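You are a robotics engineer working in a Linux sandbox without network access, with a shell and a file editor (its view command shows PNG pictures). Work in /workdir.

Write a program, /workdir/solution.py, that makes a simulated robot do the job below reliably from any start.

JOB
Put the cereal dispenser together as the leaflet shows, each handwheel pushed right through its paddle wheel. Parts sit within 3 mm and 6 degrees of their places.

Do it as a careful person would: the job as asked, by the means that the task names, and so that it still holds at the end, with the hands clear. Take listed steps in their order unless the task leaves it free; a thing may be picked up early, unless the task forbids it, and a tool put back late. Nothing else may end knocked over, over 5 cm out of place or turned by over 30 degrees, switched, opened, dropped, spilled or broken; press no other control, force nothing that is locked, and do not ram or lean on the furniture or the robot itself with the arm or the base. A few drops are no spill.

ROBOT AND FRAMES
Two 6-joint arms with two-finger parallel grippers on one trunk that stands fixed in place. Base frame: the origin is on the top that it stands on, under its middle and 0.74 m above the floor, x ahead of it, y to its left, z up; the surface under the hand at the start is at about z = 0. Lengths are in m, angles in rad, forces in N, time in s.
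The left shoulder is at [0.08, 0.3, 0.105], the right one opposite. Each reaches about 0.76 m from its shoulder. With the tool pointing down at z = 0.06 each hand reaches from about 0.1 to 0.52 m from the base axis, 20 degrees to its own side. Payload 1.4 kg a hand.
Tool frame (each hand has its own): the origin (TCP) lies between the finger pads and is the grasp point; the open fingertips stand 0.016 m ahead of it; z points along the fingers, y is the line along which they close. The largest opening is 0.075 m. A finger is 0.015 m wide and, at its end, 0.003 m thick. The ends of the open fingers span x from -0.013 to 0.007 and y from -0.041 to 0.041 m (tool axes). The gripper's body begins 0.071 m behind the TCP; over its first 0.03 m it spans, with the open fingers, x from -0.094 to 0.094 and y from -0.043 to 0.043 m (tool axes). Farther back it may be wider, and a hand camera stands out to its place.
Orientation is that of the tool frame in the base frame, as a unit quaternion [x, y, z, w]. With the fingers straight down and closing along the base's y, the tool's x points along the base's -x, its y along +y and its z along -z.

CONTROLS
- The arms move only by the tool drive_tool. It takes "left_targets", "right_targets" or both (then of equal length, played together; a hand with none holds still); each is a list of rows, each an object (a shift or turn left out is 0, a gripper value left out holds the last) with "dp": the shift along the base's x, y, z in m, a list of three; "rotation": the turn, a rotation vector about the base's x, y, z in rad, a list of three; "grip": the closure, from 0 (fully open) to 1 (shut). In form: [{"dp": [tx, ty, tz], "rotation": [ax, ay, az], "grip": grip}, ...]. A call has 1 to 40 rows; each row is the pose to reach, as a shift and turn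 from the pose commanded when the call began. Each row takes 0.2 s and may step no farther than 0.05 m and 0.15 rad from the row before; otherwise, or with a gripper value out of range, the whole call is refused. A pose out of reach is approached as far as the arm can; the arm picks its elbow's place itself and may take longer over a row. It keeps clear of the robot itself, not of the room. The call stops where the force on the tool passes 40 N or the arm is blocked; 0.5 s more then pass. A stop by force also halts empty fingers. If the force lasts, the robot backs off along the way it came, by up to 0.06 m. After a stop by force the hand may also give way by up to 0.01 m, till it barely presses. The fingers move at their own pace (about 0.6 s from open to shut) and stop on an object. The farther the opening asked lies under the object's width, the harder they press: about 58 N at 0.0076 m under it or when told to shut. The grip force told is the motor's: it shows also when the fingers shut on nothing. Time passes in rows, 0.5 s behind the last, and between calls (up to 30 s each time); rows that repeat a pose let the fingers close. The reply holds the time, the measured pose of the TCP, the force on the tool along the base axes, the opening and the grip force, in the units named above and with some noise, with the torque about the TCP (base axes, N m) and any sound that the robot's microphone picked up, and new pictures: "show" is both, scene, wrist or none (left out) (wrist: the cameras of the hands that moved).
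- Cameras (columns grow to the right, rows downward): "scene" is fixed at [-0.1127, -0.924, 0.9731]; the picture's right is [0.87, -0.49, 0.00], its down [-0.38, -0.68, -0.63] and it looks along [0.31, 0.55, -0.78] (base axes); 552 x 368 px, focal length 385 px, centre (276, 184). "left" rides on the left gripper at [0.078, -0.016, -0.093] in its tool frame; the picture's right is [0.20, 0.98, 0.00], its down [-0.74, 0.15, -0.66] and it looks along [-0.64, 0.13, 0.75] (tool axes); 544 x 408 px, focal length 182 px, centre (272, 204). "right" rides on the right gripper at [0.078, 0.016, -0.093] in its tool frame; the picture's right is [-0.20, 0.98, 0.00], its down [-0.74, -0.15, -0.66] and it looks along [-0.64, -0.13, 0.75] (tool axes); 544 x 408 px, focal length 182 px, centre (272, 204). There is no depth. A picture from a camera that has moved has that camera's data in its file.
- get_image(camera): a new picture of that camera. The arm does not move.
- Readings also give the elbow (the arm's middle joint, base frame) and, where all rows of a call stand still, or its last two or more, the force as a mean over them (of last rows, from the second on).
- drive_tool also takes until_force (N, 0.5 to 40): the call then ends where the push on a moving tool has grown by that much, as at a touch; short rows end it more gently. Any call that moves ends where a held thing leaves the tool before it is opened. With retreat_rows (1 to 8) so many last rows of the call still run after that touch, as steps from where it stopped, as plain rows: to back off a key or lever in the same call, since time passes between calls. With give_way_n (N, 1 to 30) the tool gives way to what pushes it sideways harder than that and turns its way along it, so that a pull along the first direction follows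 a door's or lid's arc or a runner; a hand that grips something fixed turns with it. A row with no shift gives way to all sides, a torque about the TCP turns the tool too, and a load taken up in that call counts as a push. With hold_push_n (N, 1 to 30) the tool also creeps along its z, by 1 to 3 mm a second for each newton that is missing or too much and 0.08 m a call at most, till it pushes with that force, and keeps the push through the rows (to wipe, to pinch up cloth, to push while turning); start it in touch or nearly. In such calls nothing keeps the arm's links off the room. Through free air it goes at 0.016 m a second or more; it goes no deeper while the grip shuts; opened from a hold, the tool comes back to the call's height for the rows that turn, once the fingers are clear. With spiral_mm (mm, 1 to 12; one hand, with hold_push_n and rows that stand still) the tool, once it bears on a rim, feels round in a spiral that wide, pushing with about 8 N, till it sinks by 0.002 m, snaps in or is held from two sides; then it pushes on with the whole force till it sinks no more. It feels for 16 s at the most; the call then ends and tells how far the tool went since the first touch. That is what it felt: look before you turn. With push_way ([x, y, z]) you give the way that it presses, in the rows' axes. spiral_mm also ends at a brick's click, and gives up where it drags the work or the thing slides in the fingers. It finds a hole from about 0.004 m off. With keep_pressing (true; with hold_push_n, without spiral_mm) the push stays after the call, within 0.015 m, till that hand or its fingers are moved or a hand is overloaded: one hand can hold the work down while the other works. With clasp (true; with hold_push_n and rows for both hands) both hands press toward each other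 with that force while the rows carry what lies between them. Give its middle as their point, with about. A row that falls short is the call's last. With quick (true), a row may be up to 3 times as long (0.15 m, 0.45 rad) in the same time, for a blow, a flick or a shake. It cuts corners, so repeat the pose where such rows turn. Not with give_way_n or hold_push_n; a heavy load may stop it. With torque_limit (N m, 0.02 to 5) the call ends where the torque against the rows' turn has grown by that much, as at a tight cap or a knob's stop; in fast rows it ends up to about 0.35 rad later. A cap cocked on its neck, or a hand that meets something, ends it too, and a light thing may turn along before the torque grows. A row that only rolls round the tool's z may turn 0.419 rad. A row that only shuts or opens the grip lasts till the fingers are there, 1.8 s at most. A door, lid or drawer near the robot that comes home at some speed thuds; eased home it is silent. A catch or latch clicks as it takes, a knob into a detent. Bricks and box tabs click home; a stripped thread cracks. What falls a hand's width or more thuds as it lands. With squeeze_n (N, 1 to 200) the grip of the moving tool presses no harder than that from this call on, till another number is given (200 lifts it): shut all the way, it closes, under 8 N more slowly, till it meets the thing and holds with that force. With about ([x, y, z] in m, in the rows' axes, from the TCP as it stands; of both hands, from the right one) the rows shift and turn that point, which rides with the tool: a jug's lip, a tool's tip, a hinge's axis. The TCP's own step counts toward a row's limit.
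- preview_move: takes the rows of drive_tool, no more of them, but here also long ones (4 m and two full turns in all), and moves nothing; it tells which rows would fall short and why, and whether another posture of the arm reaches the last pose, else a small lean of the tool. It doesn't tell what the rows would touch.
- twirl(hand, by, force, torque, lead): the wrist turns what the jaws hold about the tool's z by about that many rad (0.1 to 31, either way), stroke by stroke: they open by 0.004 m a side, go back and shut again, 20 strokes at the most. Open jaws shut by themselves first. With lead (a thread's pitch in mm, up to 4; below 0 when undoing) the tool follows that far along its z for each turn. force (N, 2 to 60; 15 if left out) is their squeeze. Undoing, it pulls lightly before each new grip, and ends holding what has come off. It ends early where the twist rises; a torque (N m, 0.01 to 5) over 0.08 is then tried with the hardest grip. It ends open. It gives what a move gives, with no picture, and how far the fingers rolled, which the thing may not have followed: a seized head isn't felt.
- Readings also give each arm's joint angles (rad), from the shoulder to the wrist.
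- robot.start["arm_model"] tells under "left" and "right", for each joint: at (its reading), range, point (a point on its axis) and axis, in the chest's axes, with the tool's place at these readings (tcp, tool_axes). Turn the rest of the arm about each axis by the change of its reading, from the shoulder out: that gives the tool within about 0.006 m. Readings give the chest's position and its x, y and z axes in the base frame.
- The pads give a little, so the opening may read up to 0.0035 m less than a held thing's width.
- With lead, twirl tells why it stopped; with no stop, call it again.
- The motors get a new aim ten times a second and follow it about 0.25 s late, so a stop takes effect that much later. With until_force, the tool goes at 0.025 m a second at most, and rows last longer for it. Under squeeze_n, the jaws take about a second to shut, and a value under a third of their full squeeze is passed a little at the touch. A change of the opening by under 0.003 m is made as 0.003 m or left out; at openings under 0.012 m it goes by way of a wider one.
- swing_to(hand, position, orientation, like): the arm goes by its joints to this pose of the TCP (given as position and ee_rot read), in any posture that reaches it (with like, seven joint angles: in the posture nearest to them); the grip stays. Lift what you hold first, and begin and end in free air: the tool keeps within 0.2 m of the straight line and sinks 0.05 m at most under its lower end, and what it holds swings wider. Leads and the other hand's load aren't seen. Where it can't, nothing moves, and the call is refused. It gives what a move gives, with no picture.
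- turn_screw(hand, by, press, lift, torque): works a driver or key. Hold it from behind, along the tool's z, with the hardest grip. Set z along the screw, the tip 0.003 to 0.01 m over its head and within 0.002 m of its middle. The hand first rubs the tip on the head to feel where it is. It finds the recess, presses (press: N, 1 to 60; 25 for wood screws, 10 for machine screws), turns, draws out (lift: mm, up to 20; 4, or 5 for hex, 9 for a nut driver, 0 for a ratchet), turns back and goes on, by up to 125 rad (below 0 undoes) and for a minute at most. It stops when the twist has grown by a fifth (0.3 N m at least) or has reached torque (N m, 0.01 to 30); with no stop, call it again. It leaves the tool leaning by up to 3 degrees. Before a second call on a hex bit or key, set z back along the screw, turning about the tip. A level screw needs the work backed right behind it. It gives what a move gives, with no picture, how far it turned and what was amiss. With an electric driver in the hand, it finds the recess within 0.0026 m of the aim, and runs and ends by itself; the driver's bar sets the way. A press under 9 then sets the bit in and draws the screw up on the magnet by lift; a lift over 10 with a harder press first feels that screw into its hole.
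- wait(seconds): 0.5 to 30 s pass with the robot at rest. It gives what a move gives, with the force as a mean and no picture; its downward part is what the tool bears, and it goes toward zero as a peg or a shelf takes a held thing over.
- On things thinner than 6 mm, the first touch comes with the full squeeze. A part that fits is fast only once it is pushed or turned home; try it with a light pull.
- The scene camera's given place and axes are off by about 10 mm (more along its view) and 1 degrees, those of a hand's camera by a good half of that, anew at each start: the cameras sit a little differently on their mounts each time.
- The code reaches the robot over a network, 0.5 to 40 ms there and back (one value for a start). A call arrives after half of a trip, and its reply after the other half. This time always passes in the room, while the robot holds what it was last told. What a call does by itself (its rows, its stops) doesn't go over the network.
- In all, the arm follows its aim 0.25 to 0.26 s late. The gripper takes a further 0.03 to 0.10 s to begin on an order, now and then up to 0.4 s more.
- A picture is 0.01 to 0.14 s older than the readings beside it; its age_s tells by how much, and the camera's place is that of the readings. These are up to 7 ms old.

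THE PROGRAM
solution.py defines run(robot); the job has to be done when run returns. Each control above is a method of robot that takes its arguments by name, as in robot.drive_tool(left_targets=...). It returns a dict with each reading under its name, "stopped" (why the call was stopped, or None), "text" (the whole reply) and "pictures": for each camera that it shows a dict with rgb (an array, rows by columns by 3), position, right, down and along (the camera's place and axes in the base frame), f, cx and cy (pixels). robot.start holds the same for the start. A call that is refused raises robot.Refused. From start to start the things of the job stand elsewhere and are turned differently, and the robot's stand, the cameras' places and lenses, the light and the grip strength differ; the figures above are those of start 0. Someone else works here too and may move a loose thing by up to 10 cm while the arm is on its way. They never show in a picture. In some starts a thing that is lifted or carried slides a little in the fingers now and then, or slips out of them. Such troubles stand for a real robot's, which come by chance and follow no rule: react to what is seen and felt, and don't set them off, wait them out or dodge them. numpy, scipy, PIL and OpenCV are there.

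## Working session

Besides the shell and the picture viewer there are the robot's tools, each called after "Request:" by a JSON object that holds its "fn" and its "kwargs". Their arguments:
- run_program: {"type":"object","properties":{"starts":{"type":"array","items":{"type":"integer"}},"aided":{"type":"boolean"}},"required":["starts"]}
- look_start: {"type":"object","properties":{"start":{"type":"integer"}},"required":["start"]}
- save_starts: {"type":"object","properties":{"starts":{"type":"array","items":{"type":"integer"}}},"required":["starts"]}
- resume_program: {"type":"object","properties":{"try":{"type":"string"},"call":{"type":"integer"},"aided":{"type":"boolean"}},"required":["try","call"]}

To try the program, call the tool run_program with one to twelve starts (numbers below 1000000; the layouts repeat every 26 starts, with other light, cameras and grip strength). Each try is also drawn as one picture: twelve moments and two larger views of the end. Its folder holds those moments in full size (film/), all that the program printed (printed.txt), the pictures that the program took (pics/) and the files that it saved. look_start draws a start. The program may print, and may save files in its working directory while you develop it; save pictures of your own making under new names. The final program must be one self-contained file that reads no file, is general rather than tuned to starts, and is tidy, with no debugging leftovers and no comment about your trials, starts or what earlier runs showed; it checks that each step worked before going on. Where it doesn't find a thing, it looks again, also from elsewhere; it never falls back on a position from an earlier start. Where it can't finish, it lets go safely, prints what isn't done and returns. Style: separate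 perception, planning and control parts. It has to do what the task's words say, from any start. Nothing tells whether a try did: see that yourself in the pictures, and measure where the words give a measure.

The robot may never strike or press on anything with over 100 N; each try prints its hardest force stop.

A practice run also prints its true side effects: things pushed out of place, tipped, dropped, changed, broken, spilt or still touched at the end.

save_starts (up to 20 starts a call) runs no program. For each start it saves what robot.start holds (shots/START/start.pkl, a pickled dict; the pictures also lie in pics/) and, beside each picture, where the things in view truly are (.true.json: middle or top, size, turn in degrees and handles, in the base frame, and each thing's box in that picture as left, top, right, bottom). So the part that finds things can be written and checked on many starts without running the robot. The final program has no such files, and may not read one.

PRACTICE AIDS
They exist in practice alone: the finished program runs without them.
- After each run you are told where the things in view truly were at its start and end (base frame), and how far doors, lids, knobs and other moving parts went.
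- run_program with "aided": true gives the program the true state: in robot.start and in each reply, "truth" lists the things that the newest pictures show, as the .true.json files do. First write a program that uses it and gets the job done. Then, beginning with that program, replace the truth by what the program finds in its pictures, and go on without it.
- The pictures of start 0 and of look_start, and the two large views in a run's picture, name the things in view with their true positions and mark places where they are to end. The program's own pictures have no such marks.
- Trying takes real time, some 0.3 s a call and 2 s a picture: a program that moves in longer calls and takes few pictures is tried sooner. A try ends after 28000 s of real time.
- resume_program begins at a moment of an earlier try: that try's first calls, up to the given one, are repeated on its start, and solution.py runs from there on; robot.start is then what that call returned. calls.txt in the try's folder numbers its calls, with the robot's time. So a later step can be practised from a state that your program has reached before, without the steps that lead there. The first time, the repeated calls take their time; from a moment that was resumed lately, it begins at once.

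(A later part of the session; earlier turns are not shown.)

Request:
{"fn": "run_program", "kwargs": {"starts": [349,350,351,352,353,354,355,356,357,358,359,360], "aided": true}}

```text
start 349: the program ran to its end; ended at 1387 s after 666 calls; force stops 0; side effects: none; picture: runs/071_start349/film.png
truly, at the start (base frame, m): dispenser stand middle [0.212, -0.204, 0.065], turned -95.0 degrees; crumb tray middle [0.162, -0.656, 0.01], turned -2.0 degrees; dispenser bridge middle [0.286, 0.292, 0.006], turned -21.0 degrees; dispenser chute middle [0.166, -0.004, 0.033], turned -111.0 degrees; orange handwheel middle [0.217, 0.162, 0.017], turned -90.0 degrees; cereal hopper middle [0.414, -0.05, 0.065], turned -89.0 degrees; orange hopper lid middle [0.381, 0.12, 0.016], turned -116.0 degrees; dispenser chute middle [0.123, -0.422, 0.033], turned -109.0 degrees; paddle wheel middle [0.219, -0.49, 0.019], turned -93.0 degrees; green handwheel middle [0.217, -0.562, 0.017], turned -90.0 degrees; cereal hopper middle [0.437, -0.297, 0.065], turned -84.0 degrees; green hopper lid middle [0.342, -0.445, 0.016], turned -57.0 degrees; dispenser leaflet middle [0.588, 0.128, 0.133], turned -89.0 degrees
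truly, at the end (base frame, m): dispenser stand middle [0.296, -0.184, 0.065], turned -95.0 degrees; crumb tray middle [0.295, -0.185, 0.026], turned 85.0 degrees; dispenser bridge middle [0.297, -0.184, 0.116], turned 85.0 degrees; dispenser chute middle [0.303, -0.125, 0.139], turned -95.0 degrees; paddle wheel middle [0.303, -0.125, 0.157], turned -95.0 degrees; orange handwheel middle [0.292, -0.124, 0.157], turned -95.0 degrees; cereal hopper middle [0.303, -0.125, 0.231], turned -96.0 degrees; orange hopper lid middle [0.303, -0.124, 0.305], turned -96.0 degrees; dispenser chute middle [0.291, -0.243, 0.139], turned -95.0 degrees; green handwheel middle [0.28, -0.242, 0.157], turned -95.0 degrees; cereal hopper middle [0.291, -0.243, 0.231], turned -95.0 degrees; green hopper lid middle [0.292, -0.243, 0.305], turned -5.0 degrees
The dispenser is put together.

start 350: the program ran to its end; ended at 976 s after 447 calls; force stops 0; side effects: none; picture: runs/071_start350/film.png
truly, at the start (base frame, m): dispenser stand middle [0.275, -0.195, 0.065], turned -81.0 degrees; crumb tray middle [0.16, -0.705, 0.01], turned -32.0 degrees; dispenser bridge middle [0.297, 0.307, 0.006], turned 11.0 degrees; dispenser chute middle [0.2, 0.01, 0.033], turned -92.0 degrees; paddle wheel middle [0.102, 0.061, 0.019], turned -82.0 degrees; orange handwheel middle [0.217, 0.162, 0.017], turned -90.0 degrees; cereal hopper middle [0.325, 0.015, 0.065], turned -90.0 degrees; orange hopper lid middle [0.348, 0.152, 0.016], turned -108.0 degrees; dispenser chute middle [0.138, -0.383, 0.033], turned -76.0 degrees; paddle wheel middle [0.161, -0.467, 0.019], turned -95.0 degrees; green handwheel middle [0.217, -0.562, 0.017], turned -90.0 degrees;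 cereal hopper middle [0.325, -0.418, 0.065], turned -95.0 degrees; green hopper lid middle [0.361, -0.536, 0.016], turned -94.0 degrees; dispenser leaflet middle [0.599, 0.146, 0.133], turned -87.0 degrees
truly, at the end (base frame, m): dispenser stand middle [0.316, -0.19, 0.065], turned -84.0 degrees; crumb tray middle [0.315, -0.191, 0.026], turned 96.0 degrees; dispenser bridge middle [0.317, -0.19, 0.116], turned -84.0 degrees; dispenser chute middle [0.311, -0.131, 0.139], turned -84.0 degrees; paddle wheel middle [0.312, -0.131, 0.157], turned 97.0 degrees; orange handwheel middle [0.3, -0.133, 0.157], turned -84.0 degrees; cereal hopper middle [0.506, -0.616, 0.048], turned 122.0 degrees; orange hopper lid middle [0.348, 0.152, 0.016], turned -108.0 degrees; dispenser chute middle [0.324, -0.25, 0.139], turned -84.0 degrees; paddle wheel middle [0.325, -0.25, 0.157], turned -84.0 degrees; green handwheel middle [0.313, -0.251, 0.157], turned -84.0 degrees; cereal hopper middle [0.325, -0.418, 0.065], turned -95.0 degrees; green hopper lid middle [0.361, -0.536, 0.016], turned -94.0 degrees
Not done, or not in its place: hopper, hopper, orange lid, green lid.

start 351: the program ran to its end; ended at 1213 s after 548 calls; force stops 0; side effects: none; picture: runs/071_start351/film.png
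truly, at the start (base frame, m): dispenser stand middle [0.272, -0.201, 0.065], turned -77.0 degrees; crumb tray middle [0.195, -0.693, 0.01], turned 15.0 degrees; dispenser bridge middle [0.312, 0.284, 0.006], turned 0.0 degrees; dispenser chute middle [0.192, -0.001, 0.033], turned -91.0 degrees; paddle wheel middle [0.114, 0.021, 0.019], turned -63.0 degrees; orange handwheel middle [0.217, 0.162, 0.017], turned -90.0 degrees; cereal hopper middle [0.33, 0.021, 0.065], turned -99.0 degrees; orange hopper lid middle [0.337, 0.154, 0.016], turned -98.0 degrees; dispenser chute middle [0.167, -0.409, 0.033], turned -102.0 degrees; paddle wheel middle [0.192, -0.501, 0.019], turned -101.0 degrees; green handwheel middle [0.217, -0.562, 0.017], turned -90.0 degrees; cereal hopper middle [0.334, -0.431, 0.065], turned -90.0 degrees; green hopper lid middle [0.406, -0.557, 0.016], turned -110.0 degrees; dispenser leaflet middle [0.599, 0.208, 0.133], turned -87.0 degrees
truly, at the end (base frame, m): dispenser stand middle [0.3, -0.198, 0.065], turned -80.0 degrees; crumb tray middle [0.299, -0.199, 0.026], turned 100.0 degrees; dispenser bridge middle [0.3, -0.198, 0.116], turned -80.0 degrees; dispenser chute middle [0.29, -0.139, 0.139], turned -78.0 degrees; paddle wheel middle [0.29, -0.139, 0.157], turned -78.0 degrees; orange handwheel middle [0.279, -0.141, 0.157], turned -82.0 degrees; cereal hopper middle [0.291, -0.14, 0.231], turned -78.0 degrees; orange hopper lid middle [0.291, -0.14, 0.305], turned -78.0 degrees; dispenser chute middle [0.311, -0.257, 0.139], turned -79.0 degrees; paddle wheel middle [0.312, -0.257, 0.157], turned -78.0 degrees; green handwheel middle [0.301, -0.259, 0.157], turned -79.0 degrees; cereal hopper middle [0.312, -0.257, 0.231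], turned -78.0 degrees; green hopper lid middle [0.312, -0.256, 0.305], turned -78.0 degrees
The dispenser is put together.

start 352: the program ran to its end; ended at 1157 s after 533 calls; force stops 0; side effects: none; picture: runs/071_start352/film.png
truly, at the start (base frame, m): dispenser stand middle [0.256, -0.302, 0.065], turned -97.0 degrees; crumb tray middle [0.29, -0.78, 0.01], turned 13.0 degrees; dispenser bridge middle [0.293, 0.2, 0.006], turned 19.0 degrees; dispenser chute middle [0.153, -0.095, 0.033], turned -83.0 degrees; paddle wheel middle [0.22, 0.0, 0.019], turned -86.0 degrees; orange handwheel middle [0.217, 0.062, 0.017], turned -90.0 degrees; cereal hopper middle [0.401, -0.102, 0.065], turned -86.0 degrees; orange hopper lid middle [0.333, 0.043, 0.016], turned -77.0 degrees; dispenser chute middle [0.115, -0.431, 0.033], turned -91.0 degrees; paddle wheel middle [0.258, -0.496, 0.019], turned -82.0 degrees; green handwheel middle [0.217, -0.662, 0.017], turned -90.0 degrees; cereal hopper middle [0.435, -0.452, 0.065], turned -126.0 degrees; green hopper lid middle [0.366, -0.614, 0.016], turned -70.0 degrees; dispenser leaflet middle [0.591, 0.09, 0.133], turned -85.0 degrees; card deck middle [0.585, 0.62, 0.01], turned -83.0 degrees
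truly, at the end (base frame, m): dispenser stand middle [0.294, -0.246, 0.065], turned -98.0 degrees; crumb tray middle [0.293, -0.247, 0.026], turned -98.0 degrees; dispenser bridge middle [0.295, -0.247, 0.116], turned 82.0 degrees; dispenser chute middle [0.303, -0.187, 0.139], turned -97.0 degrees; paddle wheel middle [0.303, -0.187, 0.157], turned -97.0 degrees; orange handwheel middle [0.292, -0.185, 0.157], turned -103.0 degrees; cereal hopper middle [0.303, -0.187, 0.231], turned -98.0 degrees; orange hopper lid middle [0.303, -0.187, 0.305], turned -98.0 degrees; dispenser chute middle [0.288, -0.307, 0.139], turned -98.0 degrees; paddle wheel middle [0.288, -0.307, 0.157], turned -98.0 degrees; green handwheel middle [0.277, -0.305, 0.157], turned -98.0 degrees; cereal hopper middle [0.288, -0.306, 0.231], turned -98.0 degrees; green hopper lid middle [0.287, -0.306, 0.305], turned -8.0 degrees
The dispenser is put together.

start 353: the program ran to its end; ended at 1079 s after 493 calls; force stops 0; side effects: none; picture: runs/071_start353/film.png
truly, at the start (base frame, m): dispenser stand middle [0.241, -0.302, 0.065], turned -87.0 degrees; crumb tray middle [0.219, -0.791, 0.01], turned 17.0 degrees; dispenser bridge middle [0.255, 0.199, 0.006], turned 3.0 degrees; dispenser chute middle [0.144, -0.09, 0.033], turned -100.0 degrees; paddle wheel middle [0.252, -0.041, 0.019], turned -105.0 degrees; orange handwheel middle [0.217, 0.062, 0.017], turned -90.0 degrees; cereal hopper middle [0.426, -0.166, 0.065], turned -89.0 degrees; orange hopper lid middle [0.386, -0.01, 0.016], turned -123.0 degrees; dispenser chute middle [0.289, -0.491, 0.033], turned -93.0 degrees; paddle wheel middle [0.111, -0.585, 0.019], turned -107.0 degrees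; green handwheel middle [0.217, -0.662, 0.017], turned -90.0 degrees; cereal hopper middle [0.413, -0.464, 0.065], turned -117.0 degrees; green hopper lid middle [0.411, -0.632, 0.016], turned -83.0 degrees; dispenser leaflet middle [0.604, 0.043, 0.133], turned -88.0 degrees; card deck middle [0.585, 0.62, 0.01], turned -83.0 degrees
truly, at the end (base frame, m): dispenser stand middle [0.313, -0.251, 0.065], turned -86.0 degrees; crumb tray middle [0.312, -0.251, 0.026], turned 94.0 degrees; dispenser bridge middle [0.314, -0.252, 0.116], turned -86.0 degrees; dispenser chute middle [0.31, -0.192, 0.139], turned -85.0 degrees; paddle wheel middle [0.31, -0.192, 0.157], turned -85.0 degrees; orange handwheel middle [0.299, -0.193, 0.157], turned -90.0 degrees; cereal hopper middle [0.31, -0.192, 0.231], turned -85.0 degrees; orange hopper lid middle [0.311, -0.191, 0.305], turned -85.0 degrees; dispenser chute middle [0.317, -0.311, 0.139], turned -86.0 degrees; paddle wheel middle [0.317, -0.311, 0.157], turned -86.0 degrees; green handwheel middle [0.306, -0.312, 0.157], turned -85.0 degrees; cereal hopper middle [0.317, -0.311, 0.231], turned -85.0 degrees; green hopper lid middle [0.317, -0.311, 0.305], turned -85.0 degrees
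The dispenser is put together.

start 354: the program ran to its end; ended at 1206 s after 572 calls; force stops 0; side effects: none; picture: runs/071_start354/film.png
truly, at the start (base frame, m): dispenser stand middle [0.225, -0.295, 0.065], turned -86.0 degrees; crumb tray middle [0.225, -0.808, 0.01], turned 8.0 degrees; dispenser bridge middle [0.238, 0.2, 0.006], turned 3.0 degrees; dispenser chute middle [0.272, -0.103, 0.033], turned -92.0 degrees; paddle wheel middle [0.197, -0.038, 0.019], turned -80.0 degrees; orange handwheel middle [0.217, 0.062, 0.017], turned -90.0 degrees; cereal hopper middle [0.4, -0.1, 0.065], turned -113.0 degrees; orange hopper lid middle [0.371, 0.04, 0.016], turned -77.0 degrees; dispenser chute middle [0.141, -0.502, 0.033], turned -70.0 degrees; paddle wheel middle [0.234, -0.588, 0.019], turned -90.0 degrees; green handwheel middle [0.217, -0.662, 0.017], turned -90.0 degrees; cereal hopper middle [0.387, -0.436, 0.065], turned -87.0 degrees; green hopper lid middle [0.352, -0.657, 0.016], turned -81.0 degrees; dispenser leaflet middle [0.593, 0.032, 0.133], turned -92.0 degrees; card deck middle [0.585, 0.62, 0.01], turned -83.0 degrees
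truly, at the end (base frame, m): dispenser stand middle [0.308, -0.299, 0.065], turned -91.0 degrees; crumb tray middle [0.307, -0.3, 0.026], turned -91.0 degrees; dispenser bridge middle [0.308, -0.3, 0.116], turned -91.0 degrees; dispenser chute middle [0.308, -0.239, 0.139], turned -91.0 degrees; paddle wheel middle [0.308, -0.239, 0.157], turned -90.0 degrees; orange handwheel middle [0.298, -0.239, 0.157], turned -96.0 degrees; cereal hopper middle [0.308, -0.239, 0.231], turned -91.0 degrees; orange hopper lid middle [0.309, -0.239, 0.305], turned -91.0 degrees; dispenser chute middle [0.308, -0.36, 0.139], turned -90.0 degrees; paddle wheel middle [0.308, -0.36, 0.157], turned -90.0 degrees; green handwheel middle [0.297, -0.36, 0.157], turned -91.0 degrees; cereal hopper middle [0.308, -0.36, 0.231], turned -91.0 degrees; green hopper lid middle [0.308, -0.36, 0.305], turned -1.0 degrees
The dispenser is put together.

start 355: the program ran to its end; ended at 1159 s after 535 calls; force stops 0; side effects: none; picture: runs/071_start355/film.png
truly, at the start (base frame, m): dispenser stand middle [0.241, -0.305, 0.065], turned -94.0 degrees; crumb tray middle [0.187, -0.758, 0.01], turned -3.0 degrees; dispenser bridge middle [0.313, 0.204, 0.006], turned 2.0 degrees; dispenser chute middle [0.144, -0.101, 0.033], turned -69.0 degrees; paddle wheel middle [0.225, -0.007, 0.019], turned -90.0 degrees; orange handwheel middle [0.217, 0.062, 0.017], turned -90.0 degrees; cereal hopper middle [0.352, -0.071, 0.065], turned -88.0 degrees; orange hopper lid middle [0.343, 0.048, 0.016], turned -86.0 degrees; dispenser chute middle [0.113, -0.444, 0.033], turned -111.0 degrees; paddle wheel middle [0.185, -0.576, 0.019], turned -91.0 degrees; green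 handwheel middle [0.217, -0.662, 0.017], turned -90.0 degrees; cereal hopper middle [0.393, -0.513, 0.065], turned -63.0 degrees; green hopper lid middle [0.384, -0.661, 0.016], turned -102.0 degrees; dispenser leaflet middle [0.585, 0.127, 0.133], turned -87.0 degrees; card deck middle [0.585, 0.62, 0.01], turned -83.0 degrees
truly, at the end (base frame, m): dispenser stand middle [0.325, -0.298, 0.065], turned -97.0 degrees; crumb tray middle [0.323, -0.299, 0.026], turned -97.0 degrees; dispenser bridge middle [0.325, -0.297, 0.116], turned 83.0 degrees; dispenser chute middle [0.332, -0.238, 0.139], turned -96.0 degrees; paddle wheel middle [0.331, -0.237, 0.157], turned -95.0 degrees; orange handwheel middle [0.321, -0.236, 0.157], turned -101.0 degrees; cereal hopper middle [0.332, -0.238, 0.231], turned -95.0 degrees; orange hopper lid middle [0.331, -0.238, 0.305], turned -95.0 degrees; dispenser chute middle [0.319, -0.357, 0.139], turned -96.0 degrees; paddle wheel middle [0.319, -0.357, 0.157], turned -96.0 degrees; green handwheel middle [0.308, -0.355, 0.157], turned -96.0 degrees; cereal hopper middle [0.319, -0.357, 0.231], turned -6.0 degrees; green hopper lid middle [0.318, -0.357, 0.305], turned -96.0 degrees
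The dispenser is put together.

start 356: the program ran to its end; ended at 1113 s after 516 calls; force stops 1, the hardest at 40 N; side effects: none; picture: runs/071_start356/film.png
truly, at the start (base frame, m): dispenser stand middle [0.203, -0.202, 0.065], turned -98.0 degrees; crumb tray middle [0.317, -0.671, 0.01], turned 14.0 degrees; dispenser bridge middle [0.301, 0.292, 0.006], turned -8.0 degrees; dispenser chute middle [0.216, 0.002, 0.033], turned -92.0 degrees; orange handwheel middle [0.217, 0.162, 0.017], turned -90.0 degrees; cereal hopper middle [0.371, -0.081, 0.065], turned -100.0 degrees; orange hopper lid middle [0.383, 0.119, 0.016], turned -78.0 degrees; dispenser chute middle [0.214, -0.409, 0.033], turned -102.0 degrees; paddle wheel middle [0.109, -0.444, 0.019], turned -113.0 degrees; green handwheel middle [0.217, -0.562, 0.017], turned -90.0 degrees; cereal hopper middle [0.411, -0.338, 0.065], turned -88.0 degrees; green hopper lid middle [0.343, -0.516, 0.016], turned -58.0 degrees; dispenser leaflet middle [0.59, 0.103, 0.133], turned -95.0 degrees
truly, at the end (base frame, m): dispenser stand middle [0.283, -0.216, 0.065], turned -94.0 degrees; crumb tray middle [0.282, -0.216, 0.026], turned -94.0 degrees; dispenser bridge middle [0.283, -0.216, 0.116], turned -94.0 degrees; dispenser chute middle [0.287, -0.157, 0.139], turned -94.0 degrees; paddle wheel middle [0.287, -0.156, 0.157], turned -94.0 degrees; orange handwheel middle [0.277, -0.155, 0.157], turned -100.0 degrees; cereal hopper middle [0.287, -0.157, 0.231], turned -93.0 degrees; orange hopper lid middle [0.287, -0.156, 0.305], turned -94.0 degrees; dispenser chute middle [0.278, -0.277, 0.139], turned -95.0 degrees; green handwheel middle [0.267, -0.275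, 0.157], turned -95.0 degrees; cereal hopper middle [0.278, -0.277, 0.231], turned -6.0 degrees; green hopper lid middle [0.278, -0.276, 0.305], turned -6.0 degrees
The dispenser is put together.

start 357: the simulator could not run this start; take another

start 358: the program ran to its end; ended at 1194 s after 552 calls; force stops 0; side effects: none; picture: runs/071_start358/film.png
truly, at the start (base frame, m): dispenser stand middle [0.271, -0.292, 0.065], turned -88.0 degrees; crumb tray middle [0.269, -0.801, 0.01], turned 37.0 degrees; dispenser bridge middle [0.308, 0.178, 0.006], turned 6.0 degrees; dispenser chute middle [0.143, -0.145, 0.033], turned -90.0 degrees; paddle wheel middle [0.11, -0.012, 0.019], turned -58.0 degrees; orange handwheel middle [0.217, 0.062, 0.017], turned -90.0 degrees; cereal hopper middle [0.316, -0.077, 0.065], turned -86.0 degrees; orange hopper lid middle [0.385, 0.044, 0.016], turned -92.0 degrees; paddle wheel middle [0.175, -0.554, 0.019], turned -89.0 degrees; green handwheel middle [0.217, -0.662, 0.017], turned -90.0 degrees; cereal hopper middle [0.412, -0.465, 0.065], turned -90.0 degrees; green hopper lid middle [0.418, -0.618, 0.016], turned -116.0 degrees; dispenser leaflet middle [0.592, 0.012, 0.133], turned -87.0 degrees; card deck middle [0.585, 0.62, 0.01], turned -83.0 degrees
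truly, at the end (base frame, m): dispenser stand middle [0.316, -0.244, 0.065], turned -89.0 degrees; crumb tray middle [0.315, -0.245, 0.026], turned 91.0 degrees; dispenser bridge middle [0.317, -0.244, 0.116], turned 91.0 degrees; dispenser chute middle [0.316, -0.184, 0.139], turned -88.0 degrees; paddle wheel middle [0.316, -0.184, 0.157], turned -88.0 degrees; orange handwheel middle [0.305, -0.184, 0.157], turned -94.0 degrees; cereal hopper middle [0.316, -0.183, 0.231], turned -88.0 degrees; orange hopper lid middle [0.317, -0.184, 0.305], turned -88.0 degrees; dispenser chute middle [0.318, -0.304, 0.139], turned -88.0 degrees; paddle wheel middle [0.317, -0.304, 0.157], turned -88.0 degrees; green handwheel middle [0.307, -0.304, 0.157], turned -88.0 degrees; cereal hopper middle [0.317, -0.304, 0.231], turned -87.0 degrees; green hopper lid middle [0.318, -0.304, 0.305], turned -87.0 degrees
The dispenser is put together.

start 359: the program ran to its end; ended at 1140 s after 530 calls; force stops 0; side effects: none; picture: runs/071_start359/film.png
truly, at the start (base frame, m): dispenser stand middle [0.237, -0.205, 0.065], turned -85.0 degrees; crumb tray middle [0.152, -0.697, 0.01], turned 16.0 degrees; dispenser bridge middle [0.328, 0.289, 0.006], turned -21.0 degrees; dispenser chute middle [0.152, -0.001, 0.033], turned -117.0 degrees; paddle wheel middle [0.103, 0.086, 0.019], turned -107.0 degrees; orange handwheel middle [0.217, 0.162, 0.017], turned -90.0 degrees; cereal hopper middle [0.392, 0.004, 0.065], turned -59.0 degrees; orange hopper lid middle [0.33, 0.14, 0.016], turned -91.0 degrees; dispenser chute middle [0.137, -0.418, 0.033], turned -72.0 degrees; paddle wheel middle [0.156, -0.499, 0.019], turned -107.0 degrees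; green handwheel middle [0.217, -0.562, 0.017], turned -90.0 degrees; cereal hopper middle [0.447, -0.335, 0.065], turned -99.0 degrees; green hopper lid middle [0.367, -0.503, 0.016], turned -69.0 degrees; dispenser leaflet middle [0.598, 0.132, 0.133], turned -88.0 degrees
truly, at the end (base frame, m): dispenser stand middle [0.286, -0.177, 0.065], turned -77.0 degrees; crumb tray middle [0.285, -0.178, 0.026], turned -77.0 degrees; dispenser bridge middle [0.286, -0.177, 0.116], turned 103.0 degrees; dispenser chute middle [0.272, -0.119, 0.139], turned -75.0 degrees; paddle wheel middle [0.273, -0.118, 0.157], turned 105.0 degrees; orange handwheel middle [0.262, -0.121, 0.157], turned 110.0 degrees; cereal hopper middle [0.272, -0.119, 0.231], turned -75.0 degrees; orange hopper lid middle [0.272, -0.118, 0.305], turned -165.0 degrees; dispenser chute middle [0.3, -0.236, 0.139], turned -77.0 degrees; green handwheel middle [0.289, -0.238, 0.157], turned -77.0 degrees; cereal hopper middle [0.3, -0.236, 0.231], turned -77.0 degrees; green hopper lid middle [0.3, -0.236, 0.305], turned 13.0 degrees
The dispenser is put together.

start 360: the simulator could not run this start; take another
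```

```bash
cd /workdir; export OMP_NUM_THREADS=1 OPENBLAS_NUM_THREADS=1; tools/sm 071 2>&1 | cut -c1-260 | head -120; python3 tools/stg.py 071 | tail -40
```

```text
== 071_start349 666  1387 
 ho>R ho>R 
  !53 the hopper does not come down on the table x11
  ho>R st>R trR br>L brR chR ch>R chR pwR pw>R pwR ohL ho>R ghR hoR hoR olR glR FIN
  END tr1.4 br1.0 ch1.9 ch0.8 pawh1.9 pawh0.8 orha1.2 grha1.1 ho1.9 ho0.8 orli1.7 grli1.5
The dispenser is put together.
== 071_start350 447   975 
 ch>R ho>R 
  !48 the right arm stopped in row 6 (right hand): the held thing left the tool; the commanded pose is now
  st>R trR ch>R br>L brR chR chR pwR pwR ohL 
  !364 the orange handwheel does not go in
  ohL ghR 
  !443 the hands find no way to put the hopper in
  END tr1.4 br1.0 ch1.4 ch1.8 pawh2.4 pawh2.8 orha1.6 grha0.9 ho554.8/9.00 ho236.4/9.00 orli405.8/9.00 grli408.7/9.00
Not done, or not in its place: hopper, hopper, orange lid, green lid.
== 071_start351 548  1213 
 oh>L br>L 
  !45 the left arm stopped in row 6 (left hand): the held thing left the tool; the commanded pose is now t
  !54 the bridge has moved
  !57 the bridge is not where it was
  br>L st>R trR brR chR chR pw>R pwR pwR ohL ghR hoR hoR olR glR FIN
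  END tr1.4 br0.0 ch0.4 ch0.6 pawh0.4 pawh1.6 orha0.6 grha0.6 ho1.8 ho1.6 orli1.8 grli1.9
The dispenser is put together.
== 071_start352 533  1157 
 ch>R ho>R 
  !36 the hopper has moved
  ho>R st>R trR brR chR chR pwR pwR ohL gh>R ghR hoR hoR olR glR FIN
  END tr1.4 br1.4 ch0.8 ch2.8 pawh0.8 pawh2.8 orha0.3 grha1.8 ho0.8 ho2.4 orli0.8/0.76 grli1.5
The dispenser is put together.
== 071_start353 493  1079 
 br>L 
  !19 the bridge has moved
  ho>R br>L st>R trR brR chR chR pwR pwR oh>L ohL ghR hoR hoR olR glR FIN
  END tr1.0 br1.4 ch1.4 ch0.2 pawh1.4 pawh0.2 orha1.2 grha1.1 ho1.4 ho0.2 orli2.2 grli0.2
The dispenser is put together.
== 071_start354 572  1205 
 br>L ho>L 
  !37 the hopper has moved
  ho>R ho>R st>R trR brR chR chR pw>R pwR pw>R pwR ohL gh>R ghR hoR hoR olR glR FIN
  END tr1.4 br1.0 ch1.0 ch1.5 pawh1.0 pawh1.5 orha0.8 grha1.2 ho1.0 ho1.5 orli0.0 grli1.5
The dispenser is put together.
== 071_start355 535  1159 
 ch>R 
  !21 the chute has moved
  st>R trR 
  !102 the tray does not sit right
  trR br>L brR chR chR pwR pwR ohL ghR hoR hoR olR glR FIN
  END tr2.2 br1.0 ch0.6 ch1.4 pawh2.0 pawh1.4 orha1.7 grha1.4 ho0.6 ho1.4 orli1.4 grli0.6
The dispenser is put together.
== 071_start356 516  1112 
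 ho>R st>R st>R trR 
  !95 the right arm stopped in row 15 (right hand): the force on the tool passed its limit at 40 N (the re
  trR br>L 
  !156 the left arm stopped in row 12 (left hand): the held thing left the tool; the commanded pose is now 
  brR chR chR pwR pwR ohL ghR hoR hoR olR glR FIN
  END tr1.0 br0.0 ch0.9 ch1.4 pawh0.2 pawh1.8 orha0.4 grha1.6 ho0.9 ho1.4 orli0.2 grli0.8
The dispenser is put together.
== 071_start358 552  1194 
 ho>R st>R trR brR 
  !136 the bridge cannot be put there as it is held
  br>R brR chR chR pw>R pwR pwR ohL ghR hoR hoR olR glR FIN
  END tr1.4 br1.0 ch1.0 ch1.0 pawh1.0 pawh0.0 orha0.3 grha0.3 ho1.5 ho0.0 orli2.0 grli1.0
The dispenser is put together.
== 071_start359 530  1140 
 ch>R ho>R ol>R br>L st>R trR brR chR chR pwR pwR ohL ghR hoR hoR olR glR FIN
  END tr1.4 br0.0 ch0.7 ch0.7 pawh0.7 pawh0.7 orha0.6 grha0.6 ho0.7 ho0.7 orli0.7 grli0.7
The dispenser is put together.
('1bridge', 'bridge') 10 mean [-0.25 -0.21] sd [0.63 0.54]
('2paddle', 'bridge') 10 mean [ 0.16 -0.21] sd [0.62 0.59]
('2paddle', 'chute') 20 mean [ 0.29 -0.48] sd [0.87 0.85]
('3hw', 'bridge') 10 mean [0.21 0.69] sd [0.58 0.48]
('3hw', 'chute') 20 mean [0.35 1.23] sd [0.74 0.56]
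('3hw', 'handwheel') 20 mean [0.55 0.9 ] sd [0.85 0.58]
('4hopper', 'bridge') 9 mean [0.21 0.44] sd [0.62 0.52]
('4hopper', 'chute') 18 mean [0.26 0.32] sd [0.6  0.77]
('4hopper', 'handwheel') 18 mean [-0.01 -0.14] sd [0.66 0.8 ]
('4hopper', 'hopper') 18 mean [0.19 0.14] sd [0.55 0.8 ]
('5lid', 'bridge') 9 mean [0.21 0.44] sd [0.62 0.52]
('5lid', 'chute') 18 mean [0.31 0.5 ] sd [0.59 0.9 ]
('5lid', 'handwheel') 18 mean [ 0.04 -0.08] sd [0.66 0.8 ]
('5lid', 'hopper') 18 mean [0.27 0.54] sd [0.66 0.94]
('5lid', 'lid') 18 mean [0.02 0.66] sd [0.57 0.99]
('6end', 'bridge') 10 mean [0.2  0.49] sd [0.59 0.52]
('6end', 'chute') 20 mean [0.34 0.59] sd [0.57 0.9 ]
('6end', 'handwheel') 20 mean [ 0.14 -0.01] sd [0.72 0.79]
('6end', 'hopper') 18 mean [0.27 0.54] sd [0.66 0.94]
('6end', 'lid') 18 mean [0.02 0.66] sd [0.57 0.99]
pushes Counter({0: 18})
```

```bash
cd /workdir; ls runs/071_start350 | head -30; wc runs/071_start350/printed.txt; tail -n 70 runs/071_start350/printed.txt | cut -c1-260
```

```text
calls.txt
cp_129.pkl
cp_147.pkl
cp_168.pkl
cp_17.pkl
cp_195.pkl
cp_222.pkl
cp_246.pkl
cp_274.pkl
cp_298.pkl
cp_36.pkl
cp_367.pkl
cp_388.pkl
cp_423.pkl
cp_424.pkl
cp_430.pkl
cp_437.pkl
cp_51.pkl
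cp_79.pkl
film
film.png
log.txt
look_0_left.pkl
look_0_right.pkl
look_0_scene.pkl
look_105_right.pkl
look_109_right.pkl
look_111_right.pkl
look_115_right.pkl
look_117_right.pkl
 1 13 70 runs/071_start350/printed.txt
Not done, or not in its place: hopper, hopper, orange lid, green lid.
```

View /workdir/runs/071_start350/film.png

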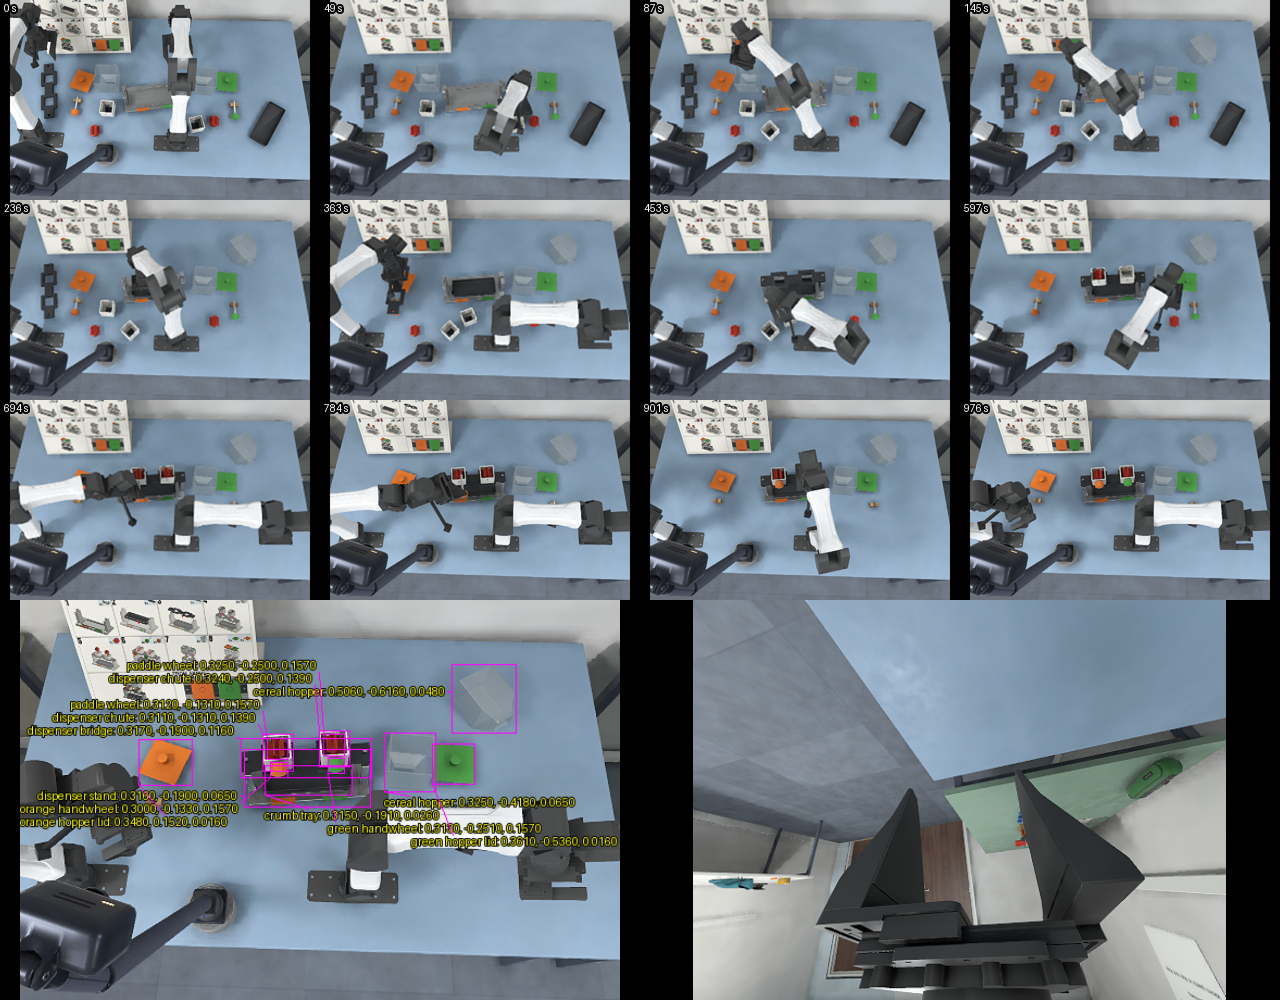

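```bash
cd /workdir; grep -n "" runs/071_start350/log.txt | sed -n '1,400p' | awk -F: '1' | cut -c1-220 | grep -nE "^[0-9]+:" | sed -n '18,60p' | cut -d: -f3-; echo ......; tail -n 30 runs/071_start350/log.txt | cut -c1-220; sed -n 40,52p runs/071_start350/calls.txt | cut -c1-200
```

```text
 25    56   glide err [ 1.6 -1.2 -2.6] [-0.3 -0.3 -0.2] F [0.0, -0.5, -2.0]
 26    56  look right  ch 0.59/173
 28    61  look scene 
 29    61  look right  ch 0.52/226
 31    65  look right  ch 0.60/227
 32    68   glide err [ 0.4 -2.   2.8] [ 0.  -0.2 -0. ] F [-0.4, 0.8, 0.5]
 34    70   grip 71 -> 71.1
 35    72   glide err [-0.3  0.8 -1.7] [ 0.8 -0.   0.1] F [0.3, -0.2, -1.7]
 36    72  look right  ch 0.66/245
 36    72   DONE chute  T [-123.  -156.7   33. ] yaw 38 tilt 0 z [0.0, 0.066] bel [-0. -0.  0.] st [0.275, -0.195]
 36    72 CHECKPOINT 
 36    72 MOVE hopper right 3.9 [ 0.34 -0.7 ] [ 38.  23.  78.  57.  67. -45.] [-57.  26.  74.  53. 106.  30.] plan 0s
 38    77  look right  ho 0.48/380
 40    81  look right  ho 0.59/431
 41    87   glide err [-1.   0.4 -0.6] [0.1 0.6 0.2] F [1.1, 1.4, -0.2]
 42    88   grip 0 -> 2.5
 43    92   glide err [ 0.5 -2.  -2.6] [-0.4 -0.1  0.2] F [1.9, 2.0, 0.3]
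 44    92  look right  ho 0.62/499
 46    99  look scene 
 47    99  look right  ho 0.49/499
 48   102   TEXT stopped in row 6 (right hand): the held thing left the tool; the commanded pose is now the measured one stopped in row 6 (right hand): the held thing left the tool; the commanded pose is now the measu
 48   102 TROUBLE the right arm stopped in row 6 (right hand): the held thing left the tool; the commanded pose is now the measured one T [429.9  17.  192. ] yaw 179 tilt 10 z [0.12, 0.265] bel [  66.  -15. -112.] st 
 49   102  look right  !ho 0.18/505
 50   102  look right  !ho 0.17/505
 51   102  look scene 
 51   102 CHECKPOINT 
 53   107 FOUND hopper right [ 511. -640.   47.] T [452.  162.3  48. ] yaw 203 tilt 90 z [0.0, 0.095] bel [ 9. 22.  1.] st [0.275, -0.195]
 53   107  look right  +ho 0.50/112
 55   113  look right 
 55   113 MOVE stand right 0.2 [ 0.33 -0.2 ] [ 46.   5. 105.  61.  96.  39.] [41. 13. 95. 62. 95. 32.] plan 1s
 57   117  look right  st 0.54/734
 59   120  look right  st 0.51/787
 60   127   glide err [ 0.5 -0.2 -1.5] [-0.2  0.1  0.2] F [-0.1, 1.1, -0.3]
 61   129   glide err [ 0.5  0.2 -0.4] [ 0.1 -0.   0.1] F [2.0, 1.2, 0.3]
 62   130   grip 0 -> 17.9
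 63   132   glide err [-0.3  0.4 -0.1] [0.1 0.  0.1] F [0.4, 1.0, -0.1]
 64   132  look right  st 0.49/623
 74   143   glide err [ 0.7 -2.3 -0.9] [0.2 0.9 1.1] F [-18.0, -7.1, -4.1]
 75   143  look right  st 0.36/631
 77   146   grip 30 -> 30.6
 78   151   glide err [ 0.7 -1.  -0.4] [-0.  -0.1 -0. ] F [-1.3, -1.0, -1.8]
 79   151  look right  st 0.54/749
 79   151   DONE stand  T [ 0.  0. 65.] yaw 0 tilt 0 z [0.0, 0.13] bel [ 0. -0.  2.] st [0.316, -0.19]
......
424   900 CHECKPOINT 
426   905 FOUND hopper right [ 484. -633.   48.] T [443.5 144.4  48. ] yaw 206 tilt 90 z [0.0, 0.095] bel [-1. -3.  1.] st [0.316, -0.19]
426   905  look right  +ho 0.41/142
429   917  look left 
430   917  look scene 
430   917 CHECKPOINT 
433   928 FOUND hopper right [ 485. -633.   47.] T [443.5 144.4  48. ] yaw 206 tilt 90 z [0.0, 0.095] bel [-1. -3.  1.] st [0.316, -0.19]
433   928  look right  +ho 0.44/139
436   940  look left 
437   940  look scene 
437   940 CHECKPOINT 
440   952 FOUND hopper right [ 484. -633.   47.] T [443.5 144.4  48. ] yaw 206 tilt 90 z [0.0, 0.095] bel [-1. -3.  1.] st [0.316, -0.19]
440   952  look right  +ho 0.45/138
443   963  look left 
443   963 STOPPING the hands find no way to put the hopper in
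446   975  look left 
447   975  look scene  !pawh 0.33/48
447   975    misfit@0 1.1 0.0 [ 0.6 -0.8 -0.1  0.1 -0.1 -0.1]
447   975 END tr [ 0.9 -1.1 -0. ] yaw 0.0 tilt 0 bel 0.20
447   975 END br [0.1 1.  0. ] yaw 0.0 tilt 0 bel 0.25
447   975 END ch [0.8 1.2 0. ] yaw 0.0 tilt 0 bel 0.34
447   975 END ch [0.5 1.7 0. ] yaw 0.0 tilt 0 bel 0.30
447   975 END pawh [ 0.9  2.2 -0. ] yaw 1.0 tilt 90 bel 0.14
447   975 END pawh [ 0.6  2.7 -0. ] yaw 0.0 tilt 90 bel 0.31
447   975 END orha [ 1.6  0.2 -0. ] yaw 0.0 tilt 91 bel 0.36
447   975 END grha [ 0.4  0.8 -0. ] yaw 0.0 tilt 91 bel 0.29
447   975 END ho [ 503.5  144.4 -183. ] yaw 26.0 tilt 90 bel 9.00
447   975 END ho [ 167.7  -14.9 -166. ] yaw -11.0 tilt 0 bel 9.00
447   975 END orli [-276.8   67.6 -289. ] yaw -24.0 tilt 0 bel 9.00
447   975 END grli [ 288.8    8.6 -289. ] yaw -10.0 tilt 0 bel 9.00
40 80.8 s get_image
41 87.2 s drive_tool
42 88.1 s drive_tool
43 91.6 s drive_tool
44 91.6 s get_image
45 99.3 s drive_tool
46 99.3 s get_image
47 99.5 s get_image
48 101.9 s drive_tool
49 101.9 s get_image
50 102.3 s get_image
51 102.7 s get_image
52 107.4 s drive_tool
```

```bash
cd /workdir; cat src/p_job.py
```

```text
# ======================================================================================
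# The job: looking round, moving one part after the other, and coping with troubles
# ======================================================================================

SURVEY = {"left": (-55, -10), "right": (65, 25, -25, -70)}
WHOLE_TABLE = np.mgrid[0.08:0.5:0.05, -0.85:0.36:0.05, 0.02:1].reshape(3, -1).T
MOST_STEPS, MOST_IMPASSES, DOUBTFUL = 70, 3, 0.95


def overview(hand, azimuth):
    """A tool pose near the shoulder from which the camera sees much of the table."""
    return tool_pose(hand, posture(hand, azimuth * DEG, np.array(0.17), np.array(0.205), 20 * DEG))


class Job:
    def __init__(self, robot):
        self.world = World(robot.start)
        self.eyes = Eyes(robot, self.world)
        self.hands = {name: Hand(robot, self.world, self.eyes, name) for name in SIDES}
        self.planner, self.shaken, self.impasses = None, [], 0
        for camera in ("scene", "left", "right"):
            self.eyes.study(camera, robot.start["pictures"][camera])

    def survey(self):
        for hand in self.hands.values():
            hand.rise()
        for name, azimuths in SURVEY.items():
            for k, azimuth in enumerate(azimuths):
                self.hands[name].go(overview(name, azimuth), WIDEST * (1 - k % 2 * 0.6))
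                self.hands[name].look()
            self.hands[name].park()
        self.eyes.look("scene")
        self.search()
        self.world.drop_spares()
        self.world.rests = [(part.pose() @ at(0, 28, -7), (16, 7, 10)) for part in self.world.known() if "handwheel" in part.name]
        self.planner = Planner(self.world)

    def look_from(self, candidates, visited, watched=()):
        """Looks from the first of the lookouts that a hand gets to."""
        for _, name, pose in candidates[:3]:
            visited.append((name, pose))
            with suppress(Trouble):
                self.hands[other(name)].park()
                self.hands[name].go(pose, WIDEST)
                return self.hands[name].look(watched).fits
        return {}

    def search(self):
        """Looks from one place after another for the parts whose places are not known."""
        visited = []
        for count in range(1, 15):
            if not self.world.missing():
                break
            nearness = [np.exp(-(norm((WHOLE_TABLE - part.middle())[:, :2]) / (0.06 if part.known else 0.12)) ** 2)
                        for part in self.world.missing() if part.pose()[:2, 3].any()]
            odds = sum(near / (near.sum() + 0.1) for near in nearness) + np.full(len(WHOLE_TABLE), 0.25 / len(WHOLE_TABLE))
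            self.look_from(lookouts(self.world, WHOLE_TABLE, odds, visited), visited)
            if count % 4 == 0:
                self.eyes.look("scene")

    def inspect(self, seats, visited):
        """Looks at seated parts from where they show best. Tells which of them showed."""
        parts = [seat.part for seat in seats]
        near = lookouts(self.world, np.array([part.middle() for part in parts]), np.ones(len(parts)), visited)[:40]
        shown = lambda entry: entry[0] * np.minimum(self.eyes.would_show(*entry[1:], parts), 120).sum()
        return set(self.look_from(sorted(near, key=shown, reverse=True), visited, parts))

    def verify(self, seat, shown):
        """Looks at a seated part from one side after another, and reopens the seat if two views show it to be off."""
        part, visited, good, bad = seat.part, [], 0, 0
        for looks_left in range(4, -1, -1):
            if shown:
                off = seat.fault() > DOUBTFUL
                good, bad = good + (not off), bad + off
            if bad > 1 or good >= seat.views + bad or not looks_left:
                break
            shown = part in self.inspect([seat], visited)
        part.suspect, seat.sound = False, bad <= min(good, 1)
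        if not shown and part.misses > 2:
            self.world.lose(part)
            raise Change(f"the {part.name} is not in its place")
        if not seat.sound and part.times_moved < MOST_MOVES:
            part.unseat()
            raise Change(f"the {part.name} does not sit right")

    def bed_in(self, seat):
        """Pushes a part to and fro, so that an edge that has stayed on a rail drops off it. Tells whether it then showed."""
        shown = False
        for lengthwise in (False, True, False):
            for name, path in self.planner.nudges(seat, lengthwise)[:1]:
                with suppress(Trouble):
                    self.hands[other(name)].park()
                    shown = self.hands[name].nudge(seat, path)
        return shown

    def carry_out(self, move):
        hand, part, hold = self.hands[move.put.hand], move.part, move.take
        self.hands[other(hand.name)].park()
        try:
            if not part.held():
                hand.take(part, move.take)
            hold = move.put
            put = move.put if part is self.planner.stand else self.planner.as_held(move)
            if put is None:
                raise Trouble(f"the {part.name} cannot be put there as it is held")
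            part.relabel(put.tool @ part.local, put.place.pose)
            shown = hand.put(part, put, move.seat)
        except Trouble as trouble:
            self.world.setbacks.append((hold, trouble.gravity))
            raise
        part.times_moved += 1
        if move.seat:
            if move.seat.shallow:
                self.shaken = [seat for seat in self.planner.seats if "handwheel" in seat.part.name and seat.taken()]
            self.verify(move.seat, self.bed_in(move.seat) if move.seat.railed else shown)
        elif apart(part.pose(), put.place.pose) > 0.03:
            self.world.setbacks.append((move.put, Trouble.gravity))

    def recover(self):
        """After a trouble, finds out whether the hands still have what they held."""
        for part in self.world.held():
            hand = self.hands[part.parent.hand]
            hand.look([part])
            hand.look([part])
            if hand.is_empty():
                self.world.lose(part)
            elif part is self.planner.stand:
                with suppress(Trouble):
                    hand.let_go(part, None)
        self.eyes.look("scene")

    def push_handwheels(self):
        """Gives the handwheels a last push, as the work above them shakes them outward."""
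        while self.shaken:
            seat = self.shaken.pop()
            for name, touch in islice(self.planner.pushes(seat), 1):
                self.hands[other(name)].park()
                self.hands[name].push_again(seat, touch)

    def last_check(self):
        """Looks over the whole dispenser, and again at each part on its outside that seems to have shifted."""
        seats, visited, shown = self.planner.seats, [], set()
        for _ in range(3):
            shown |= self.inspect([seat for seat in seats if seat.part not in shown and seat.part.name != "paddle wheel"] or seats, visited)
        for seat in seats:
            if "lid" in seat.part.name or "handwheel" in seat.part.name:
                self.verify(seat, seat.part in shown)

    def has_fallen_in(self, seat):
        """Looks whether a part that is nowhere on the table has fallen into its seat."""
        part, visited = seat.part, []
        part.sit(seat.support.part, seat.local, 2 * seat.play)
        if not any(part in self.inspect([seat], visited) for _ in range(3)):
            self.world.lose(part)
        return part.known

    def look_afresh(self, seats):
        """With no move in sight, distrusts what is believed of the loose parts, and most that of the next one."""
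        self.impasses += 1
        if self.impasses > MOST_IMPASSES or self.world.held():
            raise DeadEnd(f"the hands find no way to put the {seats[0].part.name} in")
        if self.planner.stand.known and not seats[0].part.known and self.has_fallen_in(seats[0]):
            self.verify(seats[0], self.bed_in(seats[0]) if seats[0].railed else True)
            return
        for seat in seats:
            seat.part.sightings = 0
        self.world.forget(seats[0].part)
        self.eyes.look("scene")

    def step(self):
        """Does the next thing that is to be done. Tells whether there was one."""
        if not self.world.held():
            self.search()
            for seat in self.planner.seats:
                if seat.part.suspect and seat.taken():
                    self.verify(seat, False)
        if not self.planner.open_seats():
            self.push_handwheels()
            self.last_check()
            return False
        move = self.planner.next_move()
        if move is None:
            self.look_afresh(self.planner.open_seats())
        else:
            self.carry_out(move)
        return True

    def assemble(self):
        self.survey()
        for _ in range(MOST_STEPS):
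            try:
                if not self.step():
                    return
            except Trouble as trouble:
                print(f"Trying again, as {trouble}.")
                self.recover()
        raise DeadEnd("too many attempts have failed")

    def finish(self):
        """Lays down what is still held, takes the hands away, has a last look and tells what is not done."""
        for _ in range(3):
            for part in self.world.held():
                move = next(filter(self.planner.has_routes, self.planner.lay_down(part)), None)
                if move:
                    with suppress(Trouble):
                        self.carry_out(move)
        for hand in self.hands.values():
            with suppress(Trouble):
                hand.park()
        if self.planner is None:
            print("Not done: nothing has been put together.")
            return
        with suppress(Trouble):
            self.hands["left"].go(overview("left", -70), WIDEST)
            self.hands["left"].look()
        undone = [seat.part.name for seat in self.planner.seats if not (seat.taken() and seat.sound)]
        print(f"Not done, or not in its place: {', '.join(undone)}." if undone else "The dispenser is put together.")


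def run(robot):
    job = Job(robot)
    try:
        job.assemble()
    except (DeadEnd, Trouble) as reason:
        print(f"Stopping, as {reason}.")
    finally:
        job.finish()
```

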